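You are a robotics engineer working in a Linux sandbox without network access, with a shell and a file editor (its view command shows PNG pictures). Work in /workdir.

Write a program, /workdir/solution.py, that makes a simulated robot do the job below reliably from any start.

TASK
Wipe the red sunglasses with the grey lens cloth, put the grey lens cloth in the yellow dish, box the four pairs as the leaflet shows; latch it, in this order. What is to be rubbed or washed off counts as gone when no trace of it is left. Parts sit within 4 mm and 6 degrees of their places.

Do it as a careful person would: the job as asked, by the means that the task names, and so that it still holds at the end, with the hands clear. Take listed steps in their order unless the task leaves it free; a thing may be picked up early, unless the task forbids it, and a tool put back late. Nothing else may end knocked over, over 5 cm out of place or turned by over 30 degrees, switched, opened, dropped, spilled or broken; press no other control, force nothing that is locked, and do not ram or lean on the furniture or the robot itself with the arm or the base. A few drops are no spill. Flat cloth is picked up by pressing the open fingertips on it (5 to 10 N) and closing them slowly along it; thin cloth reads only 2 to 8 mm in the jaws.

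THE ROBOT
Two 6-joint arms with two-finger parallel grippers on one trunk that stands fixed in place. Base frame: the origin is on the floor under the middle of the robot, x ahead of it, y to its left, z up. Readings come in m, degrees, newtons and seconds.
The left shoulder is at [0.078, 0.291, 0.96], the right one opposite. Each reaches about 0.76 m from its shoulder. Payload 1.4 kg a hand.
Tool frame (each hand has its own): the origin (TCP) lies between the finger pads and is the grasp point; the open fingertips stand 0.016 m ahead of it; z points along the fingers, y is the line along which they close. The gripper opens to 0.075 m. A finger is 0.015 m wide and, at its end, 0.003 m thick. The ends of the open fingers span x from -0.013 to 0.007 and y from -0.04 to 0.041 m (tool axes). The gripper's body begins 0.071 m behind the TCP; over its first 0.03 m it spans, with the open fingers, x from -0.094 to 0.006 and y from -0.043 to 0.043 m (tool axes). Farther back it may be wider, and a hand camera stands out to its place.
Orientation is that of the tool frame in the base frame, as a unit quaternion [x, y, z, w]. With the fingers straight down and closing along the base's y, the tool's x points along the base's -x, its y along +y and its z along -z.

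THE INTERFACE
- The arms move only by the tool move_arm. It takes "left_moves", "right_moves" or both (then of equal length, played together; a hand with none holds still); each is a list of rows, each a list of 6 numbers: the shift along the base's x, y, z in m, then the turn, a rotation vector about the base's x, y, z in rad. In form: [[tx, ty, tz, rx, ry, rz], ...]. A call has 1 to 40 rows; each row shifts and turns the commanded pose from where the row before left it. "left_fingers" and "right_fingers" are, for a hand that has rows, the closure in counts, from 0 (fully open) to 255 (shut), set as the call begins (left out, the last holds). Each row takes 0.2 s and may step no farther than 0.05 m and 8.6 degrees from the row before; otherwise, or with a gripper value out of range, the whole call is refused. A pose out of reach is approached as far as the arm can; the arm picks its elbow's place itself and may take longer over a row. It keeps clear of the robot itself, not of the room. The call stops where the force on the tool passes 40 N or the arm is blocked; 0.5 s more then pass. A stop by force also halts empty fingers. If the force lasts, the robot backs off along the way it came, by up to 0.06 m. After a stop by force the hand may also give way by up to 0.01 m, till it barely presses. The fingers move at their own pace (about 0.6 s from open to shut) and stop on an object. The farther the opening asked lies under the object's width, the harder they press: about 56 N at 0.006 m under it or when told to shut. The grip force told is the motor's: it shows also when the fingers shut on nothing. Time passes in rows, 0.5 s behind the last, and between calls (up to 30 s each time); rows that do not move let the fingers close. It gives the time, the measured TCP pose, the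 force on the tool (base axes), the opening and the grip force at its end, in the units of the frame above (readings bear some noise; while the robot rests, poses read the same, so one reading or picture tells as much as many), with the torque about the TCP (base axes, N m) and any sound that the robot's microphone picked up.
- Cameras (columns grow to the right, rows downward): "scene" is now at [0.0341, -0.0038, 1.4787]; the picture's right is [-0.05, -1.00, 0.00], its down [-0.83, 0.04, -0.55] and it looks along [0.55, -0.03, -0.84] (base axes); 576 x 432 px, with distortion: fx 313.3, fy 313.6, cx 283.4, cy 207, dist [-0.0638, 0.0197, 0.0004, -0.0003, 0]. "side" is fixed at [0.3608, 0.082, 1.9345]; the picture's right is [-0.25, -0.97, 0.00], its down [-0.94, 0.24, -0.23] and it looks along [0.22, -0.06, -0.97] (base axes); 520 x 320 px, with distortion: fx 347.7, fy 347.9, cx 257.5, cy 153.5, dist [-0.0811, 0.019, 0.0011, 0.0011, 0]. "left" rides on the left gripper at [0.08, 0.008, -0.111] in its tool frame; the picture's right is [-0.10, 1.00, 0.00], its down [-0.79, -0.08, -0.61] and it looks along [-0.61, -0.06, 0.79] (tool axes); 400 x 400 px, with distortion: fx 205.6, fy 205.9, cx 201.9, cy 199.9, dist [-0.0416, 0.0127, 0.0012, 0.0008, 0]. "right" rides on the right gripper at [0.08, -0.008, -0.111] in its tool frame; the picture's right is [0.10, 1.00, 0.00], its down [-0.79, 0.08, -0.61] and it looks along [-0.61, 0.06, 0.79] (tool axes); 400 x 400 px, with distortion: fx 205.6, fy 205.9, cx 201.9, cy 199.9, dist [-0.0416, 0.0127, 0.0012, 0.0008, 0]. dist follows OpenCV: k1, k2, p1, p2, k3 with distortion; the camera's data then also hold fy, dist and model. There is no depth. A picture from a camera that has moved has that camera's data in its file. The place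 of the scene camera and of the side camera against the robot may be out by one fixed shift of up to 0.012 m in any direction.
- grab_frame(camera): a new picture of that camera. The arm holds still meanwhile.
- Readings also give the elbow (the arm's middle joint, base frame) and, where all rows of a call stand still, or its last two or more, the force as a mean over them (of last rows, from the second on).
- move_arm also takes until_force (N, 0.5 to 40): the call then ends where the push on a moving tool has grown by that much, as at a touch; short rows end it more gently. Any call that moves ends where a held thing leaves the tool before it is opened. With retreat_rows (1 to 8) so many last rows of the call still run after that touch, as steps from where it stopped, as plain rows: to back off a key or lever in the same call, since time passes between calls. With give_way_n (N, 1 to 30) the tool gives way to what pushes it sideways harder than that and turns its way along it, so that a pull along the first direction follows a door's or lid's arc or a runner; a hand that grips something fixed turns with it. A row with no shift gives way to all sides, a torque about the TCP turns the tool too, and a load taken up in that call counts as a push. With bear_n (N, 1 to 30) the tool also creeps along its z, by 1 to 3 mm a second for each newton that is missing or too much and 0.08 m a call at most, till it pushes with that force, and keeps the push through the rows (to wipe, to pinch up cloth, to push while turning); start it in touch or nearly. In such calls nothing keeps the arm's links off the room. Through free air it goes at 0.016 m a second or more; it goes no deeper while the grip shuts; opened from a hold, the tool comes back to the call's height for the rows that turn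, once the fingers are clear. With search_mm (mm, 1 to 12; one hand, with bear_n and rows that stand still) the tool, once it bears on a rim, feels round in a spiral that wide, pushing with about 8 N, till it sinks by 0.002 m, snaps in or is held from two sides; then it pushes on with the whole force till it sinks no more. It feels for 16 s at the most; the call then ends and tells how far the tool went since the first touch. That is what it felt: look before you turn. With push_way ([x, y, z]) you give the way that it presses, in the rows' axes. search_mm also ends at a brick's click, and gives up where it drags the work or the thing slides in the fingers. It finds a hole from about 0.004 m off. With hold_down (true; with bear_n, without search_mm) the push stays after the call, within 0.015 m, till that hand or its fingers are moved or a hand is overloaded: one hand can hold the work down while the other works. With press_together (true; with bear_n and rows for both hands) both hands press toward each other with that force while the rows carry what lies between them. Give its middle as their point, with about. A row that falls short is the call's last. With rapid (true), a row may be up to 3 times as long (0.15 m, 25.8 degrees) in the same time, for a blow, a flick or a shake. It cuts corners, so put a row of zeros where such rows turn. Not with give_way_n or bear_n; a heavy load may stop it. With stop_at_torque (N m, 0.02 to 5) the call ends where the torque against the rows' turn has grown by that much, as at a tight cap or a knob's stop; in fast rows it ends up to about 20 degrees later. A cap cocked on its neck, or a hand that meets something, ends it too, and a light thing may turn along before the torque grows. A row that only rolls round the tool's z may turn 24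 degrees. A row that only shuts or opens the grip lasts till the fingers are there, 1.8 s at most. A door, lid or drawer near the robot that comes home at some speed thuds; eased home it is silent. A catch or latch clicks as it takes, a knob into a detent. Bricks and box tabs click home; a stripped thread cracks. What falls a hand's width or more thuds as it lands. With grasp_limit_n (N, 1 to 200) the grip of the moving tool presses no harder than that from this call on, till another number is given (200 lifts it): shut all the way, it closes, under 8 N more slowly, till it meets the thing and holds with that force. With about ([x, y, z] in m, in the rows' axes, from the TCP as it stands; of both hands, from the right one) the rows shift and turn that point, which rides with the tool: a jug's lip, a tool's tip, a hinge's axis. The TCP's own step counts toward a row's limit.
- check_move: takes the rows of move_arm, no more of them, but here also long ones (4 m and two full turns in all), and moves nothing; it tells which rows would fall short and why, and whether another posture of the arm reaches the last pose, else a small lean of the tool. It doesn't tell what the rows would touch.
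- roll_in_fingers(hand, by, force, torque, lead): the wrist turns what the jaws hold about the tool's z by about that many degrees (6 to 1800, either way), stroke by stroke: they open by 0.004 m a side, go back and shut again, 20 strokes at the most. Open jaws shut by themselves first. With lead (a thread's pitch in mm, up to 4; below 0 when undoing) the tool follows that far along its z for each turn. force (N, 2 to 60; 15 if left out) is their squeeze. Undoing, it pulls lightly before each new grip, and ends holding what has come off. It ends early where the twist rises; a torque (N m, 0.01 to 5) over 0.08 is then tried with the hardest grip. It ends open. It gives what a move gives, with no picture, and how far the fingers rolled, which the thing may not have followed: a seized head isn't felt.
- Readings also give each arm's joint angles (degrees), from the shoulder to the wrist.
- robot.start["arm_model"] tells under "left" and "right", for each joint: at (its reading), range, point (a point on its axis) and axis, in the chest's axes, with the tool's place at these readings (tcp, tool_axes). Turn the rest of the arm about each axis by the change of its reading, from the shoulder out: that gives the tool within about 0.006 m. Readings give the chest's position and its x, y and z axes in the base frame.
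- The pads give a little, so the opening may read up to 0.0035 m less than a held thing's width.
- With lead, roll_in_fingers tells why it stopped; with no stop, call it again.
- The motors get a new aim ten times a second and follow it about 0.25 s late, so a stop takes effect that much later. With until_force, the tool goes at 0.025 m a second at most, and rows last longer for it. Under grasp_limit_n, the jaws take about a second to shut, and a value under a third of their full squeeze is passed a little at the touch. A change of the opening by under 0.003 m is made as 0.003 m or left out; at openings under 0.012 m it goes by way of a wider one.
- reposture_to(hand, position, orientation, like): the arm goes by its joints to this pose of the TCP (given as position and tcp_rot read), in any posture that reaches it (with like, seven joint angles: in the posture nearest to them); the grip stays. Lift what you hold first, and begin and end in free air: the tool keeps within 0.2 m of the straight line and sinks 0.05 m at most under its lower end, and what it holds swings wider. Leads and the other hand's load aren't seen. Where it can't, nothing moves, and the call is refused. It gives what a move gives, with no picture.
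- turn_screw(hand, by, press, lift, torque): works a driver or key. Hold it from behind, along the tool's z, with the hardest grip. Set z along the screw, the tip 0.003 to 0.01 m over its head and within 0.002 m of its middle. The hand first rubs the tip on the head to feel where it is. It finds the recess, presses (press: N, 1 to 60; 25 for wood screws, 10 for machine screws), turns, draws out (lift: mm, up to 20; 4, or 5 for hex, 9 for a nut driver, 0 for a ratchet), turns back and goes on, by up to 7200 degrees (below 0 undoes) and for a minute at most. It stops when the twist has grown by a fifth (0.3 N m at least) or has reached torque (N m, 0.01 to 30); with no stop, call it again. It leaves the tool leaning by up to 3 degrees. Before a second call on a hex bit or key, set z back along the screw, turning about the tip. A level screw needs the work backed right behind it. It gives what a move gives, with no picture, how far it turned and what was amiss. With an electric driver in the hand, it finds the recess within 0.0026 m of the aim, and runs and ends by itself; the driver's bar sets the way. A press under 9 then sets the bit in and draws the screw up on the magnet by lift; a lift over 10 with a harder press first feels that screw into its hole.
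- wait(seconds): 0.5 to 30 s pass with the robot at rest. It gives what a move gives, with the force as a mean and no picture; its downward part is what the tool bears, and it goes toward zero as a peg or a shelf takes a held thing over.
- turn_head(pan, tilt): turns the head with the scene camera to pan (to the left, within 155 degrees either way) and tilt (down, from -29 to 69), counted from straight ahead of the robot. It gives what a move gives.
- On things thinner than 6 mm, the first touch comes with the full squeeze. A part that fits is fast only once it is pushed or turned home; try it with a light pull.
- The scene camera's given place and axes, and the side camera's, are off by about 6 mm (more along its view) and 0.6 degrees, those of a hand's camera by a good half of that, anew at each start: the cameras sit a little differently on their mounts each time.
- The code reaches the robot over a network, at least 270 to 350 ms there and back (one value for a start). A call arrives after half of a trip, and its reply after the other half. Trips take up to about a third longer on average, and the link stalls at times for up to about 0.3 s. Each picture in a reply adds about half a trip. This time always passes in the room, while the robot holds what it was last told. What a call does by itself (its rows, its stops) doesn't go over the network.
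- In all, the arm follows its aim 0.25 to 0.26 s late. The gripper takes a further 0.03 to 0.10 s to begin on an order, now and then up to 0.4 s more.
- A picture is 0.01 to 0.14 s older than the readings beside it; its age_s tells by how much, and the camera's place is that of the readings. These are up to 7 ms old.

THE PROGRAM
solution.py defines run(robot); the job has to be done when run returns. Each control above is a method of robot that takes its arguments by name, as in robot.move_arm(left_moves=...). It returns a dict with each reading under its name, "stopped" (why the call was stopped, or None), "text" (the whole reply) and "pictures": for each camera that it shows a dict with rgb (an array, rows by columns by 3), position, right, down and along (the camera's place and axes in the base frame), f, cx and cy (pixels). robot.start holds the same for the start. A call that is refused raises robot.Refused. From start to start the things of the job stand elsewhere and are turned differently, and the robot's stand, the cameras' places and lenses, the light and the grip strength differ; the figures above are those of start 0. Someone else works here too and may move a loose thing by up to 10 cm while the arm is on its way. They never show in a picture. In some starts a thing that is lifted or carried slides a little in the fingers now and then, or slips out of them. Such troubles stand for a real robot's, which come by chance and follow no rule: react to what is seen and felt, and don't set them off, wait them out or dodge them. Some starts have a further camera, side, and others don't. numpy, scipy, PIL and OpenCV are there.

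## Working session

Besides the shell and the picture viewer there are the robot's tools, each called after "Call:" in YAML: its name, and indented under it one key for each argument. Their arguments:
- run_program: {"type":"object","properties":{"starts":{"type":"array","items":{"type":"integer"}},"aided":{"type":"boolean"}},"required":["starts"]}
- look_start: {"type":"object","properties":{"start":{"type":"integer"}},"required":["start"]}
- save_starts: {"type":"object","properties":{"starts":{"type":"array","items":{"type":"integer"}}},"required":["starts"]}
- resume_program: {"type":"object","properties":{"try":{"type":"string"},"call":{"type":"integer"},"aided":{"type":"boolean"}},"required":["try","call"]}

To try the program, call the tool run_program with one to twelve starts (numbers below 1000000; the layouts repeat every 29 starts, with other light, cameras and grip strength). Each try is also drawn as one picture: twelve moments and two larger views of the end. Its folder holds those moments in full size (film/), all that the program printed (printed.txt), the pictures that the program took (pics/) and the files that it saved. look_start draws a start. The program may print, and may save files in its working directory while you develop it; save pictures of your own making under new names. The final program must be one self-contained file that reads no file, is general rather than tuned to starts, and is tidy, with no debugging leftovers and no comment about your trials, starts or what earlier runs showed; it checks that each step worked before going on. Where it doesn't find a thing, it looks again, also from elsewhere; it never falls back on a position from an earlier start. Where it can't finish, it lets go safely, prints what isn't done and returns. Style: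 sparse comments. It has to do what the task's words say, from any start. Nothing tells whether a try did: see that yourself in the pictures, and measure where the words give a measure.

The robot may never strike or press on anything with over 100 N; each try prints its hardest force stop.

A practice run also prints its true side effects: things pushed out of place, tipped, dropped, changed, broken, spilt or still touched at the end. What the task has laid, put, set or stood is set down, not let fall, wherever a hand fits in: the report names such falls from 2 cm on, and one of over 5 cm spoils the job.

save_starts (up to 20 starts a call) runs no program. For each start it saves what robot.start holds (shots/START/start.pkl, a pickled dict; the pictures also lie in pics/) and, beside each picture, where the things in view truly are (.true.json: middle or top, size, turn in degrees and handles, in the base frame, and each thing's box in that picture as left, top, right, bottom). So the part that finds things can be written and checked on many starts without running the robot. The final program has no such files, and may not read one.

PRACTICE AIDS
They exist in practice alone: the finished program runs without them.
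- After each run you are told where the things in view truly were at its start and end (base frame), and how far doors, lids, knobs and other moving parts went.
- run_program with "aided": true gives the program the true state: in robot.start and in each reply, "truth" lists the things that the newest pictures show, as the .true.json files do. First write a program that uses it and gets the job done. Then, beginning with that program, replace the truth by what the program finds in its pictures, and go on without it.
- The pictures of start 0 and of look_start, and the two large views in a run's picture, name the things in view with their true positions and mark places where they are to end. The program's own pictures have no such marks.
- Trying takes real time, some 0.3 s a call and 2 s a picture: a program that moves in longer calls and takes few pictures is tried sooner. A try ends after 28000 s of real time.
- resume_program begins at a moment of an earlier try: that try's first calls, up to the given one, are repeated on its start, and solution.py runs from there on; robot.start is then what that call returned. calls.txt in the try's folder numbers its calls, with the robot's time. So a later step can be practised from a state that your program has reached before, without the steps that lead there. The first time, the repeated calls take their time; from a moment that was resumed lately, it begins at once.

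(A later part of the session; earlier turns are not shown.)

```bash
cd /workdir; cp -r src src_ctx6a; python3 tools/seat.py $(cd runs; ls -d 046*) | sed -E 's/yaw /y/g; s/tilt /t/g; s/ +b\[.*=>/ =>/' | cut -c1-200; for d in runs/046*; do echo $d $(grep -E "smudges|handover|   width|laid|SETBACK|DOUBT|TRIES|   !|clasp " $d/out.txt | cut -c1-90 | tr -s ' ' | tr '\n' ';'); done
```

```text
## 046_start0
t12 hh d[0.4 0.5 -0.3]  c12 => 162 green 70/0.59  [61 -1 29] y-1.0 t0  off [0.3 -0.4 0.5] [0.1 -1.2 -1.4]
t0 hh d[0.4 -0.8 0.7]  c8 => 207 orange 120/0.85  [13 -2 28] y0.0 t0  off [-0.6 -2.1 0.2] [-0.2 0.2 -0.2]
t0 h d[0.1 0.8 0.6]  c4 => 249 white 114/0.75  [-29 0 29] y1.0 t0  off [1.3 -0.5 0.7] [0 -0.2 0.9]
t0 hh d[0.9 -0.8 0.1]  c8 => 294 red 102/0.71  [-75 -1 29] y0.0 t0  off [0.1 -1.3 0.5] [-0 0.3 0.1]
## 046_start20
t12 h d[-0.6 0.5 0.4]  c10 => 160 green 78/0.63  [61 1 29] y0.0 t0  off [-0.2 0.8 0.4] [0.1 -0.3 -0.2]
t3 hhh d[-0.2 1.1 0.5]  c13 => 211 orange 97/0.76  [12 1 28] y0.0 t0  off [-2.5 0.8 0.3] [-0.2 0.3 -0.5]
t0 hh d[-0.4 0.1 -0.1]  c7 => 256 white 127/0.85  [-29 0 29] y1.0 t0  off [0.6 0.6 0.6] [-0 -0 1.4]
t0 hh d[-0.3 -0.2 -0.5]  c9 => 302 red 114/0.78  [-77 0 29] y0.0 t0  off [-1.1 0.2 0.5] [0 0.3 -0.1]
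## 046_start21
t11 hh d[0.7 0.4 0.7]  c8 => 164 green 71/0.59  [61 -1 29] y0.0 t0  off [0.2 -0.6 0.2] [0 -0.5 -0.7]
t0 hh d[-0.9 0.4 -0.6]  c5 => 206 orange 105/0.79  [13 0 28] y-1.0 t0  off [-1.2 -0 0.2] [-0.1 0.5 -1.6]
t0 hh d[0.1 0 0.4]  c6 => 249 white 111/0.74  [-28 0 29] y0.0 t0  off [1.8 0.4 0.5] [0.1 0.2 0]
t0 hhh d[0.3 -0.3 -0.4]  c7 => 295 red 110/0.74  [-75 1 29] y0.0 t0  off [-0.2 0.8 0.7] [-0 0.1 -0.1]
## 046_start22
t12 hh d[0.4 -0.1 0.6]  c11 => 161 green 84/0.69  [61 0 29] y0.0 t0  off [-0.6 0.5 0.3] [0.1 0.4 -0.1]
t1 hh d[-0.1 -0.3 -0.2]  c9 => 207 orange 94/0.77  [13 -2 28] y-1.0 t0  off [-0.9 -1.4 0.5] [-0.1 -0.4 -1.2]
t0 h d[-0.3 0.3 0.5]  c4 => 247 white 116/0.81  [-31 1 29] y-1.0 t0  off [-0.9 0.5 0.2] [0.2 0.3 -0.7]
t0 hh d[-0.2 -0.5 -0.5]  c5 => 289 red 106/0.76  [-76 -1 29] y0.0 t0  off [-1.2 -0.8 1] [-0.2 -0.8 -0]
## 046_start23
t12 hh d[-0.5 -0.3 0.2]  c11 => 160 green 74/0.62  [61 0 29] y-1.0 t0  off [-0 0.3 0.2] [0.1 -0.9 -1.2]
t0 hh d[0.1 -0.2 0.4]  c8 => 205 orange 105/0.81  [13 -1 28] y-2.0 t0  off [-1 -0.5 0.3] [-0.1 -0 -1.7]
t0 hh d[0.5 0.1 0.3]  c9 => 252 white 94/0.67  [-31 -1 29] y-1.0 t0  off [-0.7 -0.7 0.7] [0.1 -0.6 -1.2]
t0 h d[0.3 -0.4 0.5]  c4 => 292 red 105/0.74  [-75 -2 29] y0.0 t0  off [0.4 -1.9 0.9] [-0.1 -0.4 0.3]
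## 046_start24
t12 hh d[0.9 0.5 2.3]  c16 => 166 green 78/0.64  [62 1 29] y-1.0 t0  off [1.3 0.8 0.4] [0.2 -0.3 -0.9]
t1 hh d[-0.3 0 -0]  c6 => 209 orange 87/0.75  [12 -2 28] y0.0 t0  off [-1.3 -1.5 0.4] [-0.1 -0.7 0]
t0 hh d[-0.9 -0.3 0.3]  c5 => 252 white 99/0.66  [-32 0 29] y-1.0 t0  off [-1.8 -0.1 0.1] [0.1 0.4 -0.8]
t0 h d[-0.8 -0 -0.8]  c4 => 292 red 92/0.67  [-76 -2 29] y0.0 t0  off [-0.2 -1.8 0.8] [-0.2 -0.2 0.1]
runs/046_start0 13 spot 2/0.25 TRIES 2 green rel box [69.8 76.9 -3.6] [ -5.7 5.2 -39.1] folds [0. 0.] | ; width 0.0018;smudges 66.8323745727539 [np.int64(0), np.int64(0)];handover [0, 0.018, -0.045] 0.0021 0.0018;laid [2.8 3.2 0.1] mm [-0.1 -0.7 0.1] deg 0.0021; ! 301 move_arm None heard: thud;312 clasp 21/0.88;
runs/046_start20 13 spot 2/0.25 TRIES 2 green rel box [70.1 76.2 -3.7] [ -6.1 5.5 -38.9] folds [0. 0.] | ;13 spot 2/0.18 TRIES 2 white rel box [ 72.9 105.9 0. ] [ -0. -0.1 -32. ] folds [0. 0.]; width 0.0013;smudges 77.69395065307617 [np.int64(0), np.int64(0)];handover [0, 0.018, -0.045] 0.0017 0.0013;laid [-0.8 -2.4 -0.2] mm [-0.1 -0. -0.1] deg 0.0017; ! 309 move_arm None heard: thud;320 clasp 15/0.62;
runs/046_start21 13 spot 1/0.12 TRIES 2 green rel box [68.2 76. -2.5] [ -3.9 3.3 -35.3] folds [0. 0.] | ; width 0.0024;smudges 65.36948823928833 [np.int64(0), np.int64(0)];handover [0, 0.018, -0.045] 0.0019 0.0014;laid [-0.4 1.5 -1.4] mm [-0.1 -0.3 -0.4] deg 0.0019; ! 303 move_arm None heard: thud;313 clasp 23/0.96;
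runs/046_start22 13 spot 2/0.18 TRIES 2 green rel box [71.2 86.1 -2.3] [ -3.5 3.1 -38.8] folds [0. 0.] | ;13 spot 4/0.27 TRIES 2 white rel box [68.4 99.9 -0.3] [ -1.6 0.7 -37.7] folds [0. 0.] | ; width 0.002;smudges 64.72396993637085 [np.int64(0), np.int64(0)];handover [0, 0.018, -0.045] 0.0022 0.002;laid [ 0.2 -2.5 1.9] mm [-0.2 -0. -0.4] deg 0.0021; ! 296 move_arm None heard: thud;307 clasp 22/0.92;
runs/046_start23 13 spot 3/0.21 TRIES 2 green rel box [73.2 77.4 -2.4] [ -3.9 3.2 -30.4] folds [0. 0.] | ;13 spot 5/0.17 TRIES 2 white rel box [ 76. 116.8 0. ] [ 2.7 -0.2 -27.7] folds [0. 0.]; width 0.0021;smudges 75.8021035194397 [np.int64(0), np.int64(0)];handover [0, 0.018, -0.045] 0.0014 0.0018;laid [ 0.9 -0.8 1.4] mm [-0.1 -0.2 -0.2] deg 0.0014;210 last 90/0.62 TRIES 2 white rel box [ -62.7 -364.2 -4.4] [3.6 2.8 0.8] folds [-0. -2.; ! 299 move_arm None heard: thud;310 clasp 20/0.83;
runs/046_start24 13 spot 1/0.11 TRIES 2 green rel box [74.4 88.8 -1.3] [ -2. 1.5 -30.3] folds [0. 0.] | ;13 spot 6/0.24 TRIES 2 white rel box [ 75.8 118.6 -0.3] [ 6.6 0.2 -31.1] folds [0. 0.]; width 0.0014;smudges 82.51768398284912 [np.int64(0), np.int64(0)];handover [0, 0.018, -0.045] 0.0016 0.0012;laid [ 0.8 -1.8 0.6] mm [-0.1 0. -0.4] deg 0.0016; ! 299 move_arm None heard: thud;309 clasp 20/0.83;
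```

View /workdir/runs/046_start22/film.png

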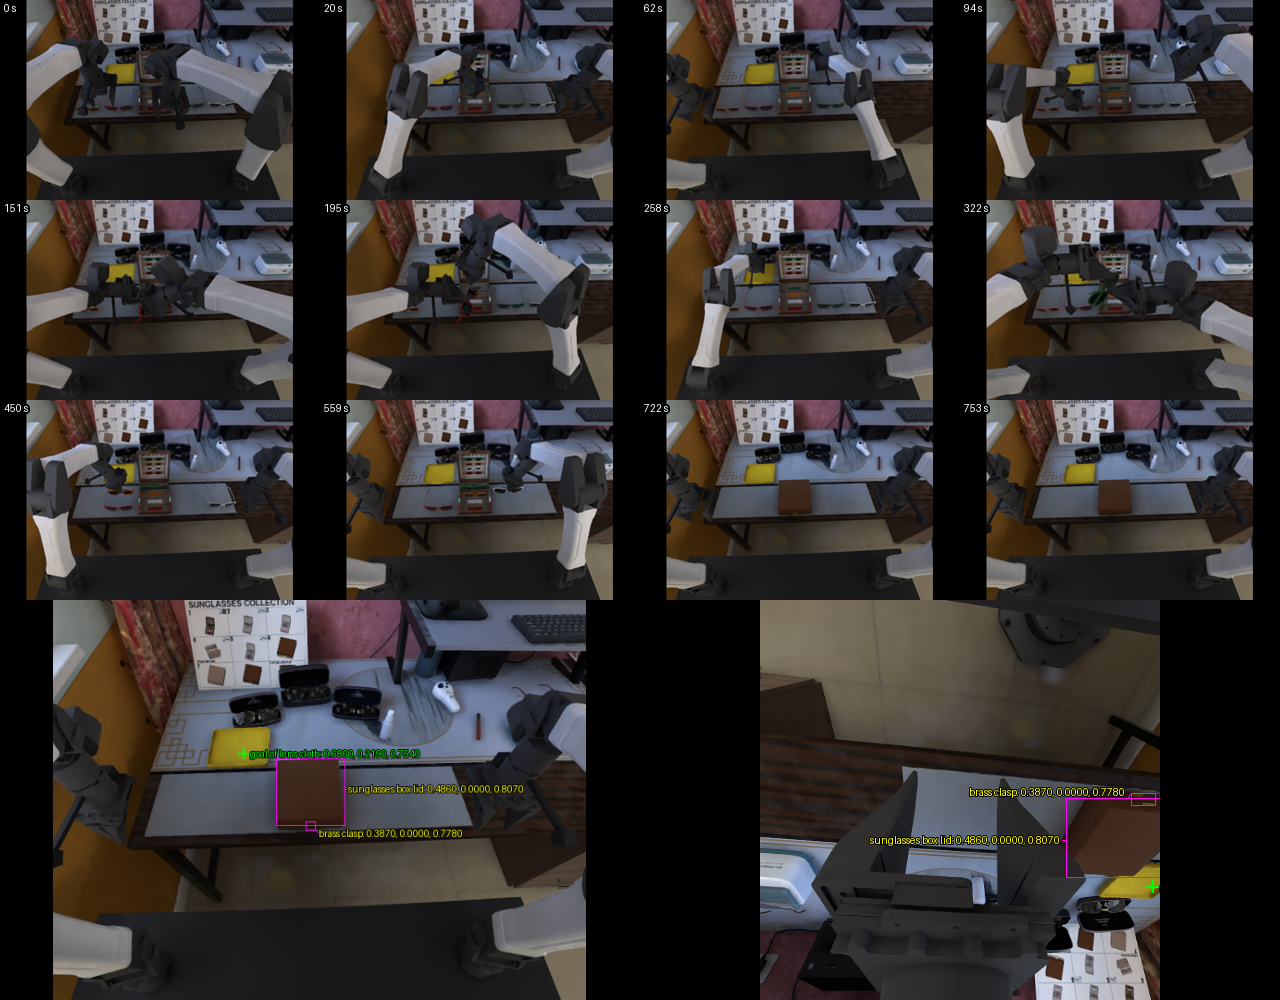

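```bash
cd /workdir && cat b.sh && wc -c src/*.py && cat src/f_job.py
```

```text
#!/bin/sh
cd /workdir; cat src/?_*.py src/dev.py exp/$1.py > solution.py; python3 -c "import ast;ast.parse(open('solution.py').read())"
14419 src/a_arm.py
 6569 src/b_view.py
 5362 src/c_models.py
 5778 src/d_scene.py
 4552 src/dev.py
 9498 src/e_pair.py
30584 src/f_job.py
76762 total


CLOTH = "cloth"
TIP = shift(-0.002, 0, -0.014)
FOOT, SEAT, RELEASE = -0.004, -0.0155, 0.0126
FOLDED = np.radians([83.5, 88.5])
GRASPS = [(30, 0), (24, 0), (18, 0), (12, 0), (6, 0), (0, 0), (0, 6), (0, 12), (0, 18), (0, 24), (0, 32)]
PINCHES = [(0, 0), (0, 0), (0.02, -0.02), (-0.04, 0), (-0.04, -0.04), (0, -0.05), (-0.08, -0.02)]
ALONG = np.array([(20, 33), (64, 33), (64, 24), (20, 24), (22, 16), (64, 16), (62, 8), (28, 8)]) / 1000
ACROSS = np.array([(21, 34), (25, 9), (34, 7), (32, 35), (43, 35), (43, 7), (54, 7), (54, 35), (64, 33), (64, 9)]) / 1000


def raised(goal, height):
    """A far pose lifted, and leaned so that it stays in reach."""
    return shift(-0.14 * height, 0, height) @ goal @ turn("y", -110 * height)


def withdrawn(T, distance):
    """The pose lifted within the plane of the jaws."""
    return pose(distance * unit(UP - T[2, 1] * T[:3, 1])) @ T


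def vantage(arm, target, distance, yaw=0.0, least=0):
    """The steepest pose in reach from which the hand's camera sees the target beside its fingers."""
    for pitch in range(least, 70, 3):
        goal = hand(target, yaw, pitch) @ pose(-np.array([0.08, 0, -0.111]) - distance * np.array([-0.28, 0, 0.96]))
        if arm.reaches(goal, 50):
            return goal
    raise Failed("the %s hand can't look at %s" % (arm.side, np.round(target, 2)))


def reaching(arm, point):
    """The steepest pose with the fingertips at a point out on the desk; leaning more, the camera would touch."""
    x, y = point[:2] - arm.points[0, :2]
    for pitch in range(28, 48):
        goal = hand(point, np.degrees(np.arctan2(y, x)), pitch) @ TIP
        if arm.reaches(shift(z=0.025) @ goal, 31):
            return goal


def in_slot(pair, height, tilt):
    """A pair's place in the box's frame, raised by height and tilted forward about its foot."""
    foot = shift(SLOTS[pair.colour] + SEAT - pair.bridge[0] + FOOT, 0, BOX_FLOOR + height)
    return foot @ turn("y", -tilt) @ shift(-FOOT)


class Job:
    def __init__(self, robot):
        self.robot = robot
        self.left, self.right = self.arms = Arm(robot, "left"), Arm(robot, "right")
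        self.left.other, self.right.other = self.right, self.left
        self.scene = Scene(self.arms)
        self.pairs = {colour: Pair(colour) for colour in ("green", "orange", "white", "red")}
        self.cloth = None

    # Looking

    def picture(self, camera):
        return self.robot.grab_frame(camera=camera)["pictures"][camera]

    def look(self, arm, update=True):
        view = View(self.picture(arm.side))
        mask_gripper(view, arm.mount, arm.width)
        view.pose = arm.tcp @ arm.mount
        if update:
            self.scene.update(arm, view)
            show(self, view, 'scene')  #D
        return view

    def look_at_box(self, arm):
        view = self.look(arm)
        if not view.box_seen:
            raise Failed("the box doesn't show as it should")
        return view

    def home_in(self, arm, goal, within, point=(0, 0, 0), slack=0.0):
        """Corrects the hand till a picture shows it at a goal that is fixed to the box."""
        goal = inv(self.scene.box) @ goal
        for k in range(3):
            self.look(arm)
            P('   home', mm(weights(goal, point) @ gap(goal, inv(self.scene.box) @ arm.tcp)))  #D
            if arm.settle(self.scene.box @ goal, within * (1 + k / 3), point, slack):
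                return

    def nearest(self, point):
        return self.left if apply(inv(self.scene.box), point)[1] > 0 else self.right

    def find_box(self):
        for pan in (None, 0, 25, -25):
            if pan is not None:
                self.robot.turn_head(pan=pan, tilt=52)
            place, miss = scan(View(self.picture("scene")), box_marks(), [0.48, 0, 0.75, 0], [0.16, 0.28, 0.56])
            P('box scan', place, miss)  #D
            if miss < 0.5:
                self.scene.assume([0, 1, 3], place[[0, 1, 3]], [0.012, 0.012, 0.03])
                return place
        raise Failed("the box wasn't found")

    def survey(self):
        for arm in self.arms:
            self.park(arm)
        place = self.find_box()
        self.scene.assume([4, 5, 2, 6], place, [0.012, 0.012, 0.012, 0.03])
        for arm in self.arms:
            s, pictures = arm.sign, [self.picture(arm.side)]
            for goal in (hand([-0.05, s * 0.26, 0.15]), hand([0, s * 0.05, 0.15], -s * 20, 25)):
                arm.go(self.scene.box @ goal, hold=5)
                pictures.append(self.picture(arm.side))
            arm.mount = fit_mount(pictures, arm)
            self.look_at_box(arm)
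            arm.go(self.scene.box @ hand([-0.01, 0, 0.10], -s * 90, 30), hold=5)
            self.look(arm)
            self.sweep(arm, [pair for pair in self.pairs.values() if pair.pose is None])
        self.park(self.left)

    def spot(self, pair, view, centre, spans):
        for block in ([-BOX_X, -BOX_Y, 0, BOX_X, BOX_Y, BOX_TOP], BOX_WALLS[-1]):
            mask(view, apply(self.scene.box, corners(block)))
        place, _ = scan(view, {pair.colour: pair.tubes()[::2, :3]}, [*centre[:2], *self.scene.x[[2, 6]]], spans)
        fit = pair.locate(view, flat(place), LYING)
        show(self, view, 'spot', pair)  #D
        if fit and fit.count > 50:
            pair.pose = fit.pose
            return True
        return False

    def sweep(self, arm, pairs, x=-0.05, y=0.28, swing=0.64):
        """Looks down on one half of the board; tells whether all these pairs were found there."""
        arm.go(self.scene.board @ hand([x, arm.sign * y, 0.15], 0, 3 + 250 * (x + 0.05)), hold=5)
        view = self.look(arm)
        return all([self.spot(pair, view, arm.tcp[:3, 3], [0.12, 0.2, swing]) for pair in pairs])

    def find(self, pair):
        """Takes a close look at a pair on the board, and seeks it anew if it isn't where it was."""
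        sweeps = [(arm, x, y) for x, y in ((-0.05, 0.28), (0.03, 0.36)) for arm in self.arms]
        for _ in range(4):
            if pair.pose is not None:
                arm, middle = self.nearest(pair.pose[:3, 3]), apply(pair.pose, [0.03, 0, 0.03])
                arm.go(vantage(arm, middle, 0.2), hold=5, width=None if arm.held else OPEN)
                view = self.look(arm)
                fit = pair.locate(view, flat([*pair.pose[:2, 3], self.scene.x[2], rotvec(pair.pose)[2]]), LYING)
                show(self, view, 'near', pair)  #D
                if fit and fit.count > 50:
                    pair.pose = fit.pose
                    return arm
                if self.spot(pair, view, middle, [0.14, 0.14, np.pi]):
                    continue
                sweeps.sort(key=lambda sweep: sweep[0] is not arm)
            if not any(self.sweep(arm, [pair], x, y, np.pi) for arm, x, y in sweeps):
                break
        raise Failed("the %s pair wasn't found" % pair.colour)

    def check_hold(self, arm, spreads):
        pair, view = arm.held, self.look(arm)
        fit = pair.locate(view, view.pose @ inv(arm.mount) @ pair.in_hand, spreads, self.scene.box)
        show(self, view, 'held', pair)  #D
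        if not fit:
            raise Failed("the %s pair doesn't show in the hand" % pair.colour)
        P('   in hand change', err(inv(pair.in_hand), inv(arm.mount @ inv(view.pose) @ fit.pose)))  #D
        pair.in_hand = arm.mount @ inv(view.pose) @ fit.pose

    def inspect(self, arm, folds=None):
        """Measures the pair that the other hand holds out."""
        pair, view = arm.other.held, self.look(arm, False)
        fit = pair.locate(view, pair.pose, OFFERED, folds=folds)
        show(self, view, 'inspect', pair)  #D
        if not fit:
            raise Failed("the %s pair doesn't show where it is held" % pair.colour)
        P('    ', err(pair.pose, fit.pose))  #D
        pair.pose, pair.folds = fit.pose, np.clip(fit.folds, 0, FOLDED)

    # Taking and putting back

    def park(self, arm):
        arm.go(hand([0.28, arm.sign * 0.36, 0.97]), speed=0.2, hold=4)

    def seize(self, arm, pair, opening):
        arm.grip(0, hold=6, grasp_limit_n=25)
        P('width', arm.width)  #D
        if 0.0015 < arm.width < 0.008:
            arm.held = pair
        else:
            arm.grip(opening)
        return arm.held is pair

    def take(self, pair, arm, height):
        s, opening = arm.sign, pair.opening if pair.folds.max() > 1 else 0.03
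        for pitch, twist in GRASPS:
            twist = pair.swung(turn("z", s * twist))
            grasp = twist @ pair.grasp(s, pitch, height)
            if arm.reaches(shift(z=0.06) @ pair.pose @ grasp):
                break
        else:
            raise Failed("the %s pair is out of reach" % pair.colour)
        P('grasp', pitch, rotvec(twist))  #D
        arm.go(shift(z=0.07) @ pair.pose @ grasp, shift(z=0.035) @ pair.pose @ grasp, width=opening, hold=4)
        view = self.look(arm)
        fit = pair.locate(view, pair.pose, LYING)
        show(self, view, 'last', pair)  #D
        if not fit or norm(gap(pair.pose, fit.pose)[:2]) > 0.012:
            raise Failed("the %s pair has been moved" % pair.colour)
        pair.pose = flat([*blend(pair.pose, fit.pose, 0.7)[:2, 3], self.scene.x[2], rotvec(fit.pose)[2]])
        arm.settle(shift(z=0.02) @ pair.pose @ grasp, opening / 10, slack=0.002)
        arm.creep(pair.pose @ grasp)
        arm.settle(pair.pose @ grasp, 0.0015, slack=0.0015)
        P('grasp err', err(pair.pose @ grasp, arm.tcp))  #D
        if norm(gap(pair.pose @ grasp, arm.tcp)[:3]) > 0.006 or not self.seize(arm, pair, opening):
            arm.creep(withdrawn(arm.tcp, 0.025))
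            raise Failed("the bridge of the %s pair wasn't caught" % pair.colour)
        pair.home = pair.pose @ twist
        pair.in_hand = inv(arm.tcp) @ pair.home
        arm.go(shift(z=0.06) @ arm.tcp, speed=0.08, hold=4)
        self.check_hold(arm, SEIZED)

    def put_back(self, arm):
        pair = arm.held
        if arm.tcp[2, 3] > self.scene.x[2] + 0.2:
            arm.go(hand([0.36, arm.sign * 0.14, 0.99], -arm.sign * 85, 42), hold=0)
        arm.go(shift(z=0.06) @ pair.home @ inv(pair.in_hand), hold=5)
        with suppress(Failed):
            self.check_hold(arm, HELD)
        arm.go(shift(z=0.006) @ pair.home @ inv(pair.in_hand), within=0.002, speed=0.05)
        arm.go(shift(z=-0.001) @ pair.home @ inv(pair.in_hand), speed=0.02)
        pair.pose, arm.held = pair.home, None
        arm.grip(0.02, hold=4)
        arm.go(shift(z=0.07) @ arm.tcp, speed=0.08, hold=0)

    # The cloth

    def pinch(self, arm, goal):
        arm.go(shift(z=0.025) @ goal, width=0.024, within=0.004, speed=0.1)
        arm.go(goal, speed=0.05, learn=False)
        arm.push([-0.7, 0, -5])
        P('pinch', goal[:3, 3], err(goal, arm.tcp), arm.force)  #D
        arm.grip(0.013, hold=1)
        arm.grip(0, hold=3, grasp_limit_n=200)
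        P('   width', arm.width)  #D
        arm.go(raised(goal, 0.11 if arm.width > EMPTY else 0.03), speed=0.05, learn=False)
        return arm.width > EMPTY

    def fetch_cloth(self, arm):
        """The cloth doesn't show in the pictures, so it is felt for, first behind the board to the right of the box."""
        if self.cloth is None:
            self.cloth = apply(self.scene.board, [BOARD_X + 0.118, -BOX_Y - 0.077, -0.002])
        goals = [reaching(arm, self.cloth + [x, y, 0]) for x, y in PINCHES]
        for k, goal in enumerate(goal for goal in goals if goal is not None):
            if k == 0:
                arm.go(shift(x=-0.04) @ raised(goal, 0.1), hold=0, width=0.024)
            if self.pinch(arm, goal):
                arm.held = CLOTH
                arm.go(hand([0.40, arm.sign * 0.25, 1.03], -arm.sign * 20, 25))
                return
        raise Failed("no cloth was felt")

    def lay_cloth(self, arm, point):
        goal = reaching(arm, point + 0.01 * UP)
        if goal is None:
            raise Failed("the place for the cloth is out of reach")
        arm.go(raised(goal, 0.11), hold=0)
        arm.go(goal, speed=0.05)
        P('laid', err(goal, arm.tcp), arm.width)  #D
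        self.cloth, arm.held = point, None
        arm.grip(0.04, hold=5)
        arm.go(shift(x=-0.02) @ raised(goal, 0.12), speed=0.06)
        arm.grip(0, hold=4)
        if arm.width > EMPTY:
            arm.held = CLOTH
            raise Failed("the cloth clings to the fingers")
        self.park(arm)

    def over_lens(self, y, z, height, pitch=18):
        return self.pairs["red"].pose @ pose(lens_points(y, z)) @ turn("y", -90) @ hand(UP * height, 0, pitch) @ TIP

    def rub(self, side, strokes):
        pair, wiper, holder = self.pairs["red"], self.right, self.left
        wiper.go(self.over_lens(0, 0.04, 0.06), hold=5)
        self.inspect(wiper)
        in_hand = inv(holder.tcp) @ pair.pose
        L0 = holder.tcp  #D
        wiper.go(self.over_lens(side * 0.04, 0.032, 0.04), hold=0)
        wiper.go(*(self.over_lens(side * y, z, -0.006) for y, z in [(0.04, 0.025), *strokes]), speed=0.04, hold=0, learn=False)
        P('rub', side, mm(apply(inv(pair.pose) @ wiper.tcp, [.002, 0, .014])), err(L0, holder.tcp), wiper.width, holder.width)  #D
        wiper.go(self.over_lens(side * 0.04, 0.02, 0.035), speed=0.06, hold=0, learn=False)
        pair.pose = holder.tcp @ in_hand

    def smudged(self):
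        """The sides whose lens stays bright somewhere in every view, though the dark hand is mirrored all over it."""
        pair, wiper = self.pairs["red"], self.right
        (points, inside), layers = lens_map(), []
        across = np.array([-0.088, -0.054, -0.02, 0.02, 0.054, 0.088])
        for y, z, pitch in [(y, 0.032, 14) for y in across] + [(-y, 0.046, 3) for y in across]:
            while pitch < 20 and wiper.solve(self.over_lens(y, z, 0.024, pitch - 1), READY)[1] > 0.0005:
                pitch += 1
            wiper.go(self.over_lens(y, z, 0.024, pitch))
            view = self.look(wiper, False)
            fit = pair.fit(view, pair.pose, pair.folds, OFFERED, None)
            layers.append(sample(view.rgb, view.project(apply(inv(view.pose) @ fit.pose, points))))
        pickle.dump(layers, open('layers%d.pkl' % self.robot.n, 'wb'))  #D
        rim = np.percentile(np.median(layers, axis=0) @ TONES["red"], 95)
        marks = ndimage.binary_opening((np.min(layers, axis=0)[..., 1] > 0.4 * rim) & inside, np.ones((3, 3)))
        P('smudges', rim, [marks[points[..., 1] * side > 0].sum() for side in (1, -1)])  #D
        return [side for side in (1, -1) if marks[points[..., 1] * side > 0].any()]

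    def wipe(self):
        pair, wiper, holder = self.pairs["red"], self.right, self.left
        if not wiper.held:
            self.fetch_cloth(wiper)
        self.find(pair)
        self.take(pair, holder, 0.003)
< truncated lines 321-339 >
....1])
        taker.go(hand(tip + [0, 0.13, -0.04], -85, 78), width=OPEN)
        giver.go(hand(tip, 85, 80) @ TIP, within=0.003)
        for offset in ([0, 0.018, -0.045], [0, 0.03, -0.055], [0, 0.005, -0.05], [0, 0.04, -0.025]):
            taker.go(hand(tip + offset, -85, 78), speed=0.08, within=0.003)
            taker.grip(0, hold=5, grasp_limit_n=200)
            P('handover', offset, taker.width, giver.width)  #D
            if EMPTY < taker.width < 0.004:
                giver.held, taker.held = None, CLOTH
                giver.grip(0.02)
                giver.go(giver.tcp @ shift(z=-0.09), speed=0.08)
                self.park(giver)
                return
            taker.grip(OPEN)
        raise Failed("the cloth didn't pass from hand to hand")

    def find_dish(self):
        arm, height = self.left, self.scene.x[2]
        arm.go(hand([0.30, 0.34, 1.0], -10, 20))
        view = View(self.picture("scene"))
        self.scene.register(view)
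        show(self, view, 'register')  #D
        dish = dish_middle(view, height)
        P('dish', dish)  #D
        for y in (0.2, 0.32, 0.44, 0.26):
            aim = apply(self.scene.board, [0.2, y, 0]) if dish is None else dish
            goal = reaching(arm, aim - [0.02, 0, 0])
            if goal is not None:
                arm.go(shift(x=-0.04) @ raised(goal, 0.16), hold=5)
                dish = dish_middle(self.look(arm), height)
                P('dish', dish)  #D
                if dish is not None and norm(dish - aim) < 0.02:
                    return dish
        raise Failed("the yellow dish wasn't found in reach")

    def put_cloth_away(self):
        if not (self.left.held or self.right.held):
            self.fetch_cloth(self.nearest(self.cloth))
        if self.right.held:
            self.hand_over()
        self.lay_cloth(self.left, self.find_dish())

    # Folding and boxing

    def fold(self, holder):
        """With the temples upward, the other hand's fingertip sweeps them shut, the inner one first."""
        pair, pusher, s = holder.held, holder.other, holder.sign
        shown = hand([0.30, -s * 0.01, 1.12], -s * 92, 90, -s * 83) @ inv(pair.grasp(s, 30)) @ inv(pair.in_hand)
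        shown[0, 3] += 0.304 - apply(shown, [0, 0, -0.11])[0]
        holder.go(hand([0.34, s * 0.15, 1.0], -s * 80, 45, -s * 20), shown, hold=5)
        pair.pose = holder.tcp @ pair.in_hand
        lean = turn("x", -s * 42) @ turn("y", -10) @ turn("z", 180)
        hinge = np.array(pair.shape["temple"][:3]) / 1000

        def at(side, degrees, back=0.0, off=0.0):
            p = (hinge + rot(-UP * np.radians(degrees)) @ [0.047, 0.008 + off, -0.004]) * [1, side, 1]
            spin = side * (80 - 0.45 * degrees if side == s else 20 - 0.22 * degrees)
            return pair.pose @ pose(p) @ lean @ turn("z", spin) @ shift(z=-back)

        watch = pair.pose @ shift(0.075, 0, 0.03) @ lean @ shift(z=-0.085)
        pusher.go(watch @ shift(z=-0.06), watch, hold=5, width=0)
        self.inspect(pusher)
        for k, side in ((1, 1), (0, -1)):
            shut = np.degrees(FOLDED[k])
            for overshoot in (5, 10, 14):
                if pair.folds[k] > FOLDED[k] - np.radians(4):
                    break
                pusher.go(at(side, 0, 0.07, 0.02), at(side, 0, 0, 0.02), speed=0.1)
                pusher.go(*(at(side, a) for a in np.linspace(0, shut + overshoot, 8)), speed=0.06)
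                P('pushed', err(at(side, shut + overshoot), pusher.tcp), pusher.force, holder.force)  #D
                pusher.go(at(side, shut, 0, 0.02), at(side, shut, 0.07, 0.03), watch, speed=0.1, hold=5)
                self.inspect(pusher, [np.where(np.arange(2) == k, a, pair.folds) for a in np.linspace(FOLDED[k], 0, 5)])
            if pair.folds[k] < FOLDED[k] - np.radians(6):
                raise Failed("a temple of the %s pair doesn't fold" % pair.colour)
        pusher.go(watch @ shift(z=-0.06), speed=0.2, hold=0)
        self.park(pusher)
        holder.go(hand([0.32, s * 0.08, 1.02], -s * 90, 55, -s * 30), hold=0)

    def over_slot(self, pair, height=0.0, tilt=0.0):
        return self.scene.box @ in_slot(pair, height, tilt)

    def least_tilt(self, arm, pair):
        """The least forward tilt of a pair in its slot with which the arm reaches and its wrist clears the lid."""
        lid = inv(self.scene.box @ LID_PIVOT @ turn("y", 10))
        for tilt in range(25):
            goal = self.over_slot(pair, 0, tilt) @ inv(pair.in_hand)
            if arm.reaches(goal) and apply(lid @ goal, arm.bulge(arm.solve(goal, READY)[0]))[:, 0].max() < -0.011:
                return tilt
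        raise Failed("the %s slot is out of reach" % pair.colour)

    def stow(self, arm, spreads=HELD):
        pair, s = arm.held, arm.sign
        arm.go(self.scene.box @ shift(-0.02, s * 0.17, 0.09) @ inv(pair.in_hand), hold=5)
        self.check_hold(arm, spreads)
        tilt = self.least_tilt(arm, pair)
        P('tilt', tilt)  #D
        arm.go(*(self.over_slot(pair, h, tilt + more) @ inv(pair.in_hand) for h, more in ((0.07, 4), (0.04, 2))), hold=5)
        self.look_at_box(arm)
        above = arm.lifted(self.over_slot(pair, 0.026, tilt) @ inv(pair.in_hand), 0.006)
        arm.settle(above, 0.002, apply(pair.in_hand, [FOOT, 0, 0]), 0.005)
        self.look_at_box(arm)
        self.set_down(arm, tilt)

    def set_down(self, arm, tilt):
        """Sets the pair down a little short if the opening jaws will nudge its temples."""
        pair, foot = arm.held, apply(arm.held.in_hand, [FOOT, 0, 0])
        short = shift(min(0, pair.opening - RELEASE) / 3.5)

        def goal(height):
            return arm.lifted(short @ self.over_slot(pair, 0, tilt) @ inv(pair.in_hand), height)

        def error():
            return apply(arm.tcp, foot) - apply(goal(0), foot)

        for _ in range(3):
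            arm.creep(goal(0.007), foot)
            self.home_in(arm, goal(0.006), 0.0008, foot, 0.004)
            for depth in (0.001, 0.002, 0.003):
                if error()[2] > 0.0007:
                    arm.creep(arm.lifted(arm.tcp, -error()[2] - depth), foot, 0.02, learn=False)
            P('down', mm(error()), truth(self, pair.colour), np.degrees(gap(goal(0), arm.tcp)[3:]).round(1))  #D
            if norm(error()[:2]) < 0.0018 and error()[2] < 0.003:
                break
        if norm(error()) > 0.007:
            raise Failed("the %s pair doesn't go down into its slot" % pair.colour)
        self.picture(arm.side); P('before', truth(self, pair.colour))  #D
        arm.held, pair.boxed_by = None, arm
        arm.grip(RELEASE, hold=4)
        if tilt > 4:
            released, bridge = arm.tcp, apply(pair.in_hand, pair.bridge)
            for share in (0.7, 1):
                arm.settle(displaced(released, share * tilt * np.array([0.00055, 0, 0, 0, -0.003, 0])), 0.0012, bridge, 0.002)
        self.picture(arm.side); P('after', truth(self, pair.colour), arm.width)  #D
        self.withdraw(arm, pair)

    def withdraw(self, arm, pair):
        arm.creep(withdrawn(arm.tcp, 0.025))
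        arm.go(shift(min(0, 0.01 - SLOTS[pair.colour]), 0, 0.045) @ arm.tcp, hold=0)

    def misplaced(self, pair):
        """Measures a boxed pair; tells how far it is off its place, as a share of 4 mm and of 6 degrees."""
        arm = pair.boxed_by
        target = apply(self.scene.box, [min(SLOTS[pair.colour] + SEAT, 0.015), 0, 0.04])
        arm.go(vantage(arm, target, 0.19, -arm.sign * 15, 21), width=OPEN, hold=5)
        view = self.look_at_box(arm)
        guesses = [shift(back) @ self.over_slot(pair, 0, tilt) for tilt, back in ((0, 0), (18, 0), (35, 0.005), (55, 0.018))]
        fit = pair.locate(view, guesses, SEATED, self.scene.box)
        show(self, view, 'stowed', pair)  #D
        if not fit:
            raise Failed("the %s pair doesn't show in its slot" % pair.colour)
        pair.pose, error = fit.pose, gap(self.over_slot(pair) @ shift(z=0.022), fit.pose @ shift(z=0.022))
        P('   off', mm(error[:3]), np.degrees(error[3:]).round(1))  #D
        return max(norm(error[:3]) / 0.004, norm(error[3:]) / np.radians(6))

    def reseat(self, pair):
        """Takes a boxed pair up again, however it leans, and stows it anew."""
        arm, place = pair.boxed_by, inv(self.scene.box) @ pair.pose
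        extra = min(0, -np.degrees(rotvec(place)[1]) - self.least_tilt(arm, pair))
        grasp = withdrawn(pose(pair.bridge + [0, arm.sign * 0.006, 0], inv(pair.in_hand)), 0.006)

        def goal(height):
            return withdrawn(self.scene.box @ place @ pair.swung(turn("y", extra)) @ grasp, height)

        arm.go(shift(min(0, 0.01 - SLOTS[pair.colour]), 0, 0.035) @ goal(0.035), goal(0.035), width=pair.opening, hold=4)
        self.look_at_box(arm)
        arm.settle(goal(0.03), 0.002, slack=0.004)
        for _ in range(3):
            arm.creep(goal(0.016))
            self.home_in(arm, goal(0.015), 0.0008, slack=0.002)
            arm.creep(goal(0.001), learn=False)
            P('grasp err', err(goal(0), arm.tcp))  #D
            if norm(gap(goal(0), arm.tcp)[:3]) < 0.005:
                self.seize(arm, pair, RELEASE)
                break
        self.withdraw(arm, pair)
        if arm.held:
            pair.in_hand, pair.boxed_by = inv(grasp), None
            self.stow(arm, SEIZED)

    def box_pair(self, pair):
        if not pair.boxed_by:
            arm = self.find(pair)
            self.take(pair, arm, 0.006)
            self.fold(arm)
            keep(self.robot, self, 'folded_' + pair.colour)  #D
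            self.stow(arm)
        for allowed in (0.72, 0.75, 0.8, 0.85, 0.9):
            if self.misplaced(pair) < allowed:
                self.park(pair.boxed_by)
                return
            self.reseat(pair)
        raise Failed("the %s pair doesn't sit in its place" % pair.colour)

    # Lid and clasp

    def shut_lid(self):
        """The open fingers straddle a side edge of the lid, draw it over and let it down."""
        arm = self.left if self.scene.x[1] < -0.025 else self.right
        s, width = arm.sign, 0.058

        def at(degrees, depth):
            lid = self.scene.box @ LID_PIVOT @ turn("y", degrees)
            goal = hand(apply(lid, [-0.15, s * BOX_Y, 0]), -s * np.interp(degrees, [0, 40], [54, 62]), np.interp(degrees, [20, 70], [60, 78]))
            x, y, _ = s * lid[:3, 2] @ goal[:3, :3]
            return goal @ turn("z", -np.degrees(np.arctan2(x, y))) @ shift(-0.002, s * width / 2, depth - 0.016)

        if not self.scene.shut:
            arm.go(vantage(arm, apply(self.scene.box, [-0.02, 0, 0.04]), 0.22, -s * 30), width=width, hold=5)
            self.look_at_box(arm)
            arm.go(shift(x=-0.1) @ at(92, -0.04), at(92, -0.03), hold=5)
            arm.go(at(92, 0.05), speed=0.05, within=0.003)
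            arm.go(at(75, 0.046), at(60, 0.04), at(45, 0.03), at(22, 0.02), at(12, 0.015), at(4, 0.01), speed=0.05, learn=False)
            arm.go(at(1.5, 0.002), shift(y=s * 0.02) @ at(1.5, 0), speed=0.01, learn=False)
            arm.go(at(10, -0.05))
            self.park(arm)
            self.note_lid()
        if not self.scene.shut:
            raise Failed("the lid is still open")

    def note_lid(self):
        """The lid is down once the coloured marks of the slots no longer show."""
        _, miss = scan(View(self.picture("scene")), box_marks(), self.scene.x[:4], [0.12, 0.12, 0.32])
        P('lid marks', miss)  #D
        self.scene.shut = miss > 0.5

    def latch(self):
        arm = self.left

        def at(degrees):
            return self.scene.box @ hand(apply(CLASP_PIVOT @ turn("y", degrees), [-0.004, 0, -0.025]), 0, 22, -90) @ TIP

        def view_clasp():
            arm.go(self.scene.box @ hand([-0.115, -0.005, 0.085], 0, 22, -90), width=0, hold=5)
            return self.look_at_box(arm)

        view_clasp()
        for overshoot in (6, 12, 20):
            arm.go(shift(z=0.008) @ at(90), speed=0.05, within=0.002)
            arm.go(*(at(a) for a in np.linspace(80, -overshoot, 7)), speed=0.025, learn=False, hold=4)
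            arm.go(shift(-0.02, 0, 0.015) @ at(0), speed=0.05, hold=0)
            view = view_clasp()
            shut = clasp_is_shut(view, self.scene.box)
            show(self, view, 'clasp'); P(view.fit.x, lidtruth(self))  #D
            if shut:
                return
        raise Failed("the clasp isn't shut")

    # Setbacks

    def clear_hands(self):
        """Backs both hands off, puts a held pair back on the board and parks the arms."""
        for arm in self.arms:
            if arm.held and arm.width < EMPTY:
                below = np.r_[arm.tcp[:2, 3], self.scene.x[2]]
                if arm.held is CLOTH:
                    self.cloth = below
                else:
                    arm.held.pose = pose(below, arm.held.home)
                arm.held = None
        for arm in sorted(self.arms, key=lambda arm: isinstance(arm.held, Pair)):
            with suppress(Failed):
                if arm.tcp[2, 3] < self.scene.x[2] + 0.1:
                    arm.go(shift(-0.01, 0, 0.06) @ arm.tcp @ turn("y", -5), speed=0.06, hold=0)
                else:
                    arm.go(arm.tcp @ shift(z=-0.05), speed=0.08, hold=0)
            if isinstance(arm.held, Pair):
                if arm.adrift:
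                    arm.resync()
                self.put_back(arm)
            self.park(arm)
            if arm.adrift:
                arm.resync()

    def recover(self):
        self.clear_hands()
        if all(pair.boxed_by for pair in self.pairs.values()):
            self.note_lid()
        if not self.scene.shut and self.right.mount is not None:
            self.find_box()
            arm = self.right if self.left.held else self.left
            arm.go(vantage(arm, apply(self.scene.box, [-0.02, 0, 0.04]), 0.22, -arm.sign * 30), width=OPEN, hold=5)
            self.look_at_box(arm)
            self.park(arm)

    def attempt(self, step, tries=4):
        for k in range(tries):
            try:
                if k:
                    self.recover()
                step()
                return True
            except (Failed, self.robot.Refused) as trouble:
                print("Setback:", trouble)
                P('SETBACK', self.robot.n, trouble, [l.strip().split(', ', 1)[-1] for l in traceback.format_exc().split('\n') if 'File' in l][1:])  #D
        return False

    def finish(self):
        self.clear_hands()
        for arm in self.arms:
            if arm.held is CLOTH:
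                self.lay_cloth(arm, apply(self.scene.board, [BOARD_X + 0.07, arm.sign * 0.2, 0]))

    def steps(self):
        return [("finding the box", self.survey),
                ("wiping the red sunglasses", self.wipe),
                ("putting the cloth in the yellow dish", self.put_cloth_away),
                *(("boxing the %s pair" % colour, partial(self.box_pair, pair)) for colour, pair in self.pairs.items()),
                ("shutting the lid", self.shut_lid),
                ("latching the clasp", self.latch)]
```

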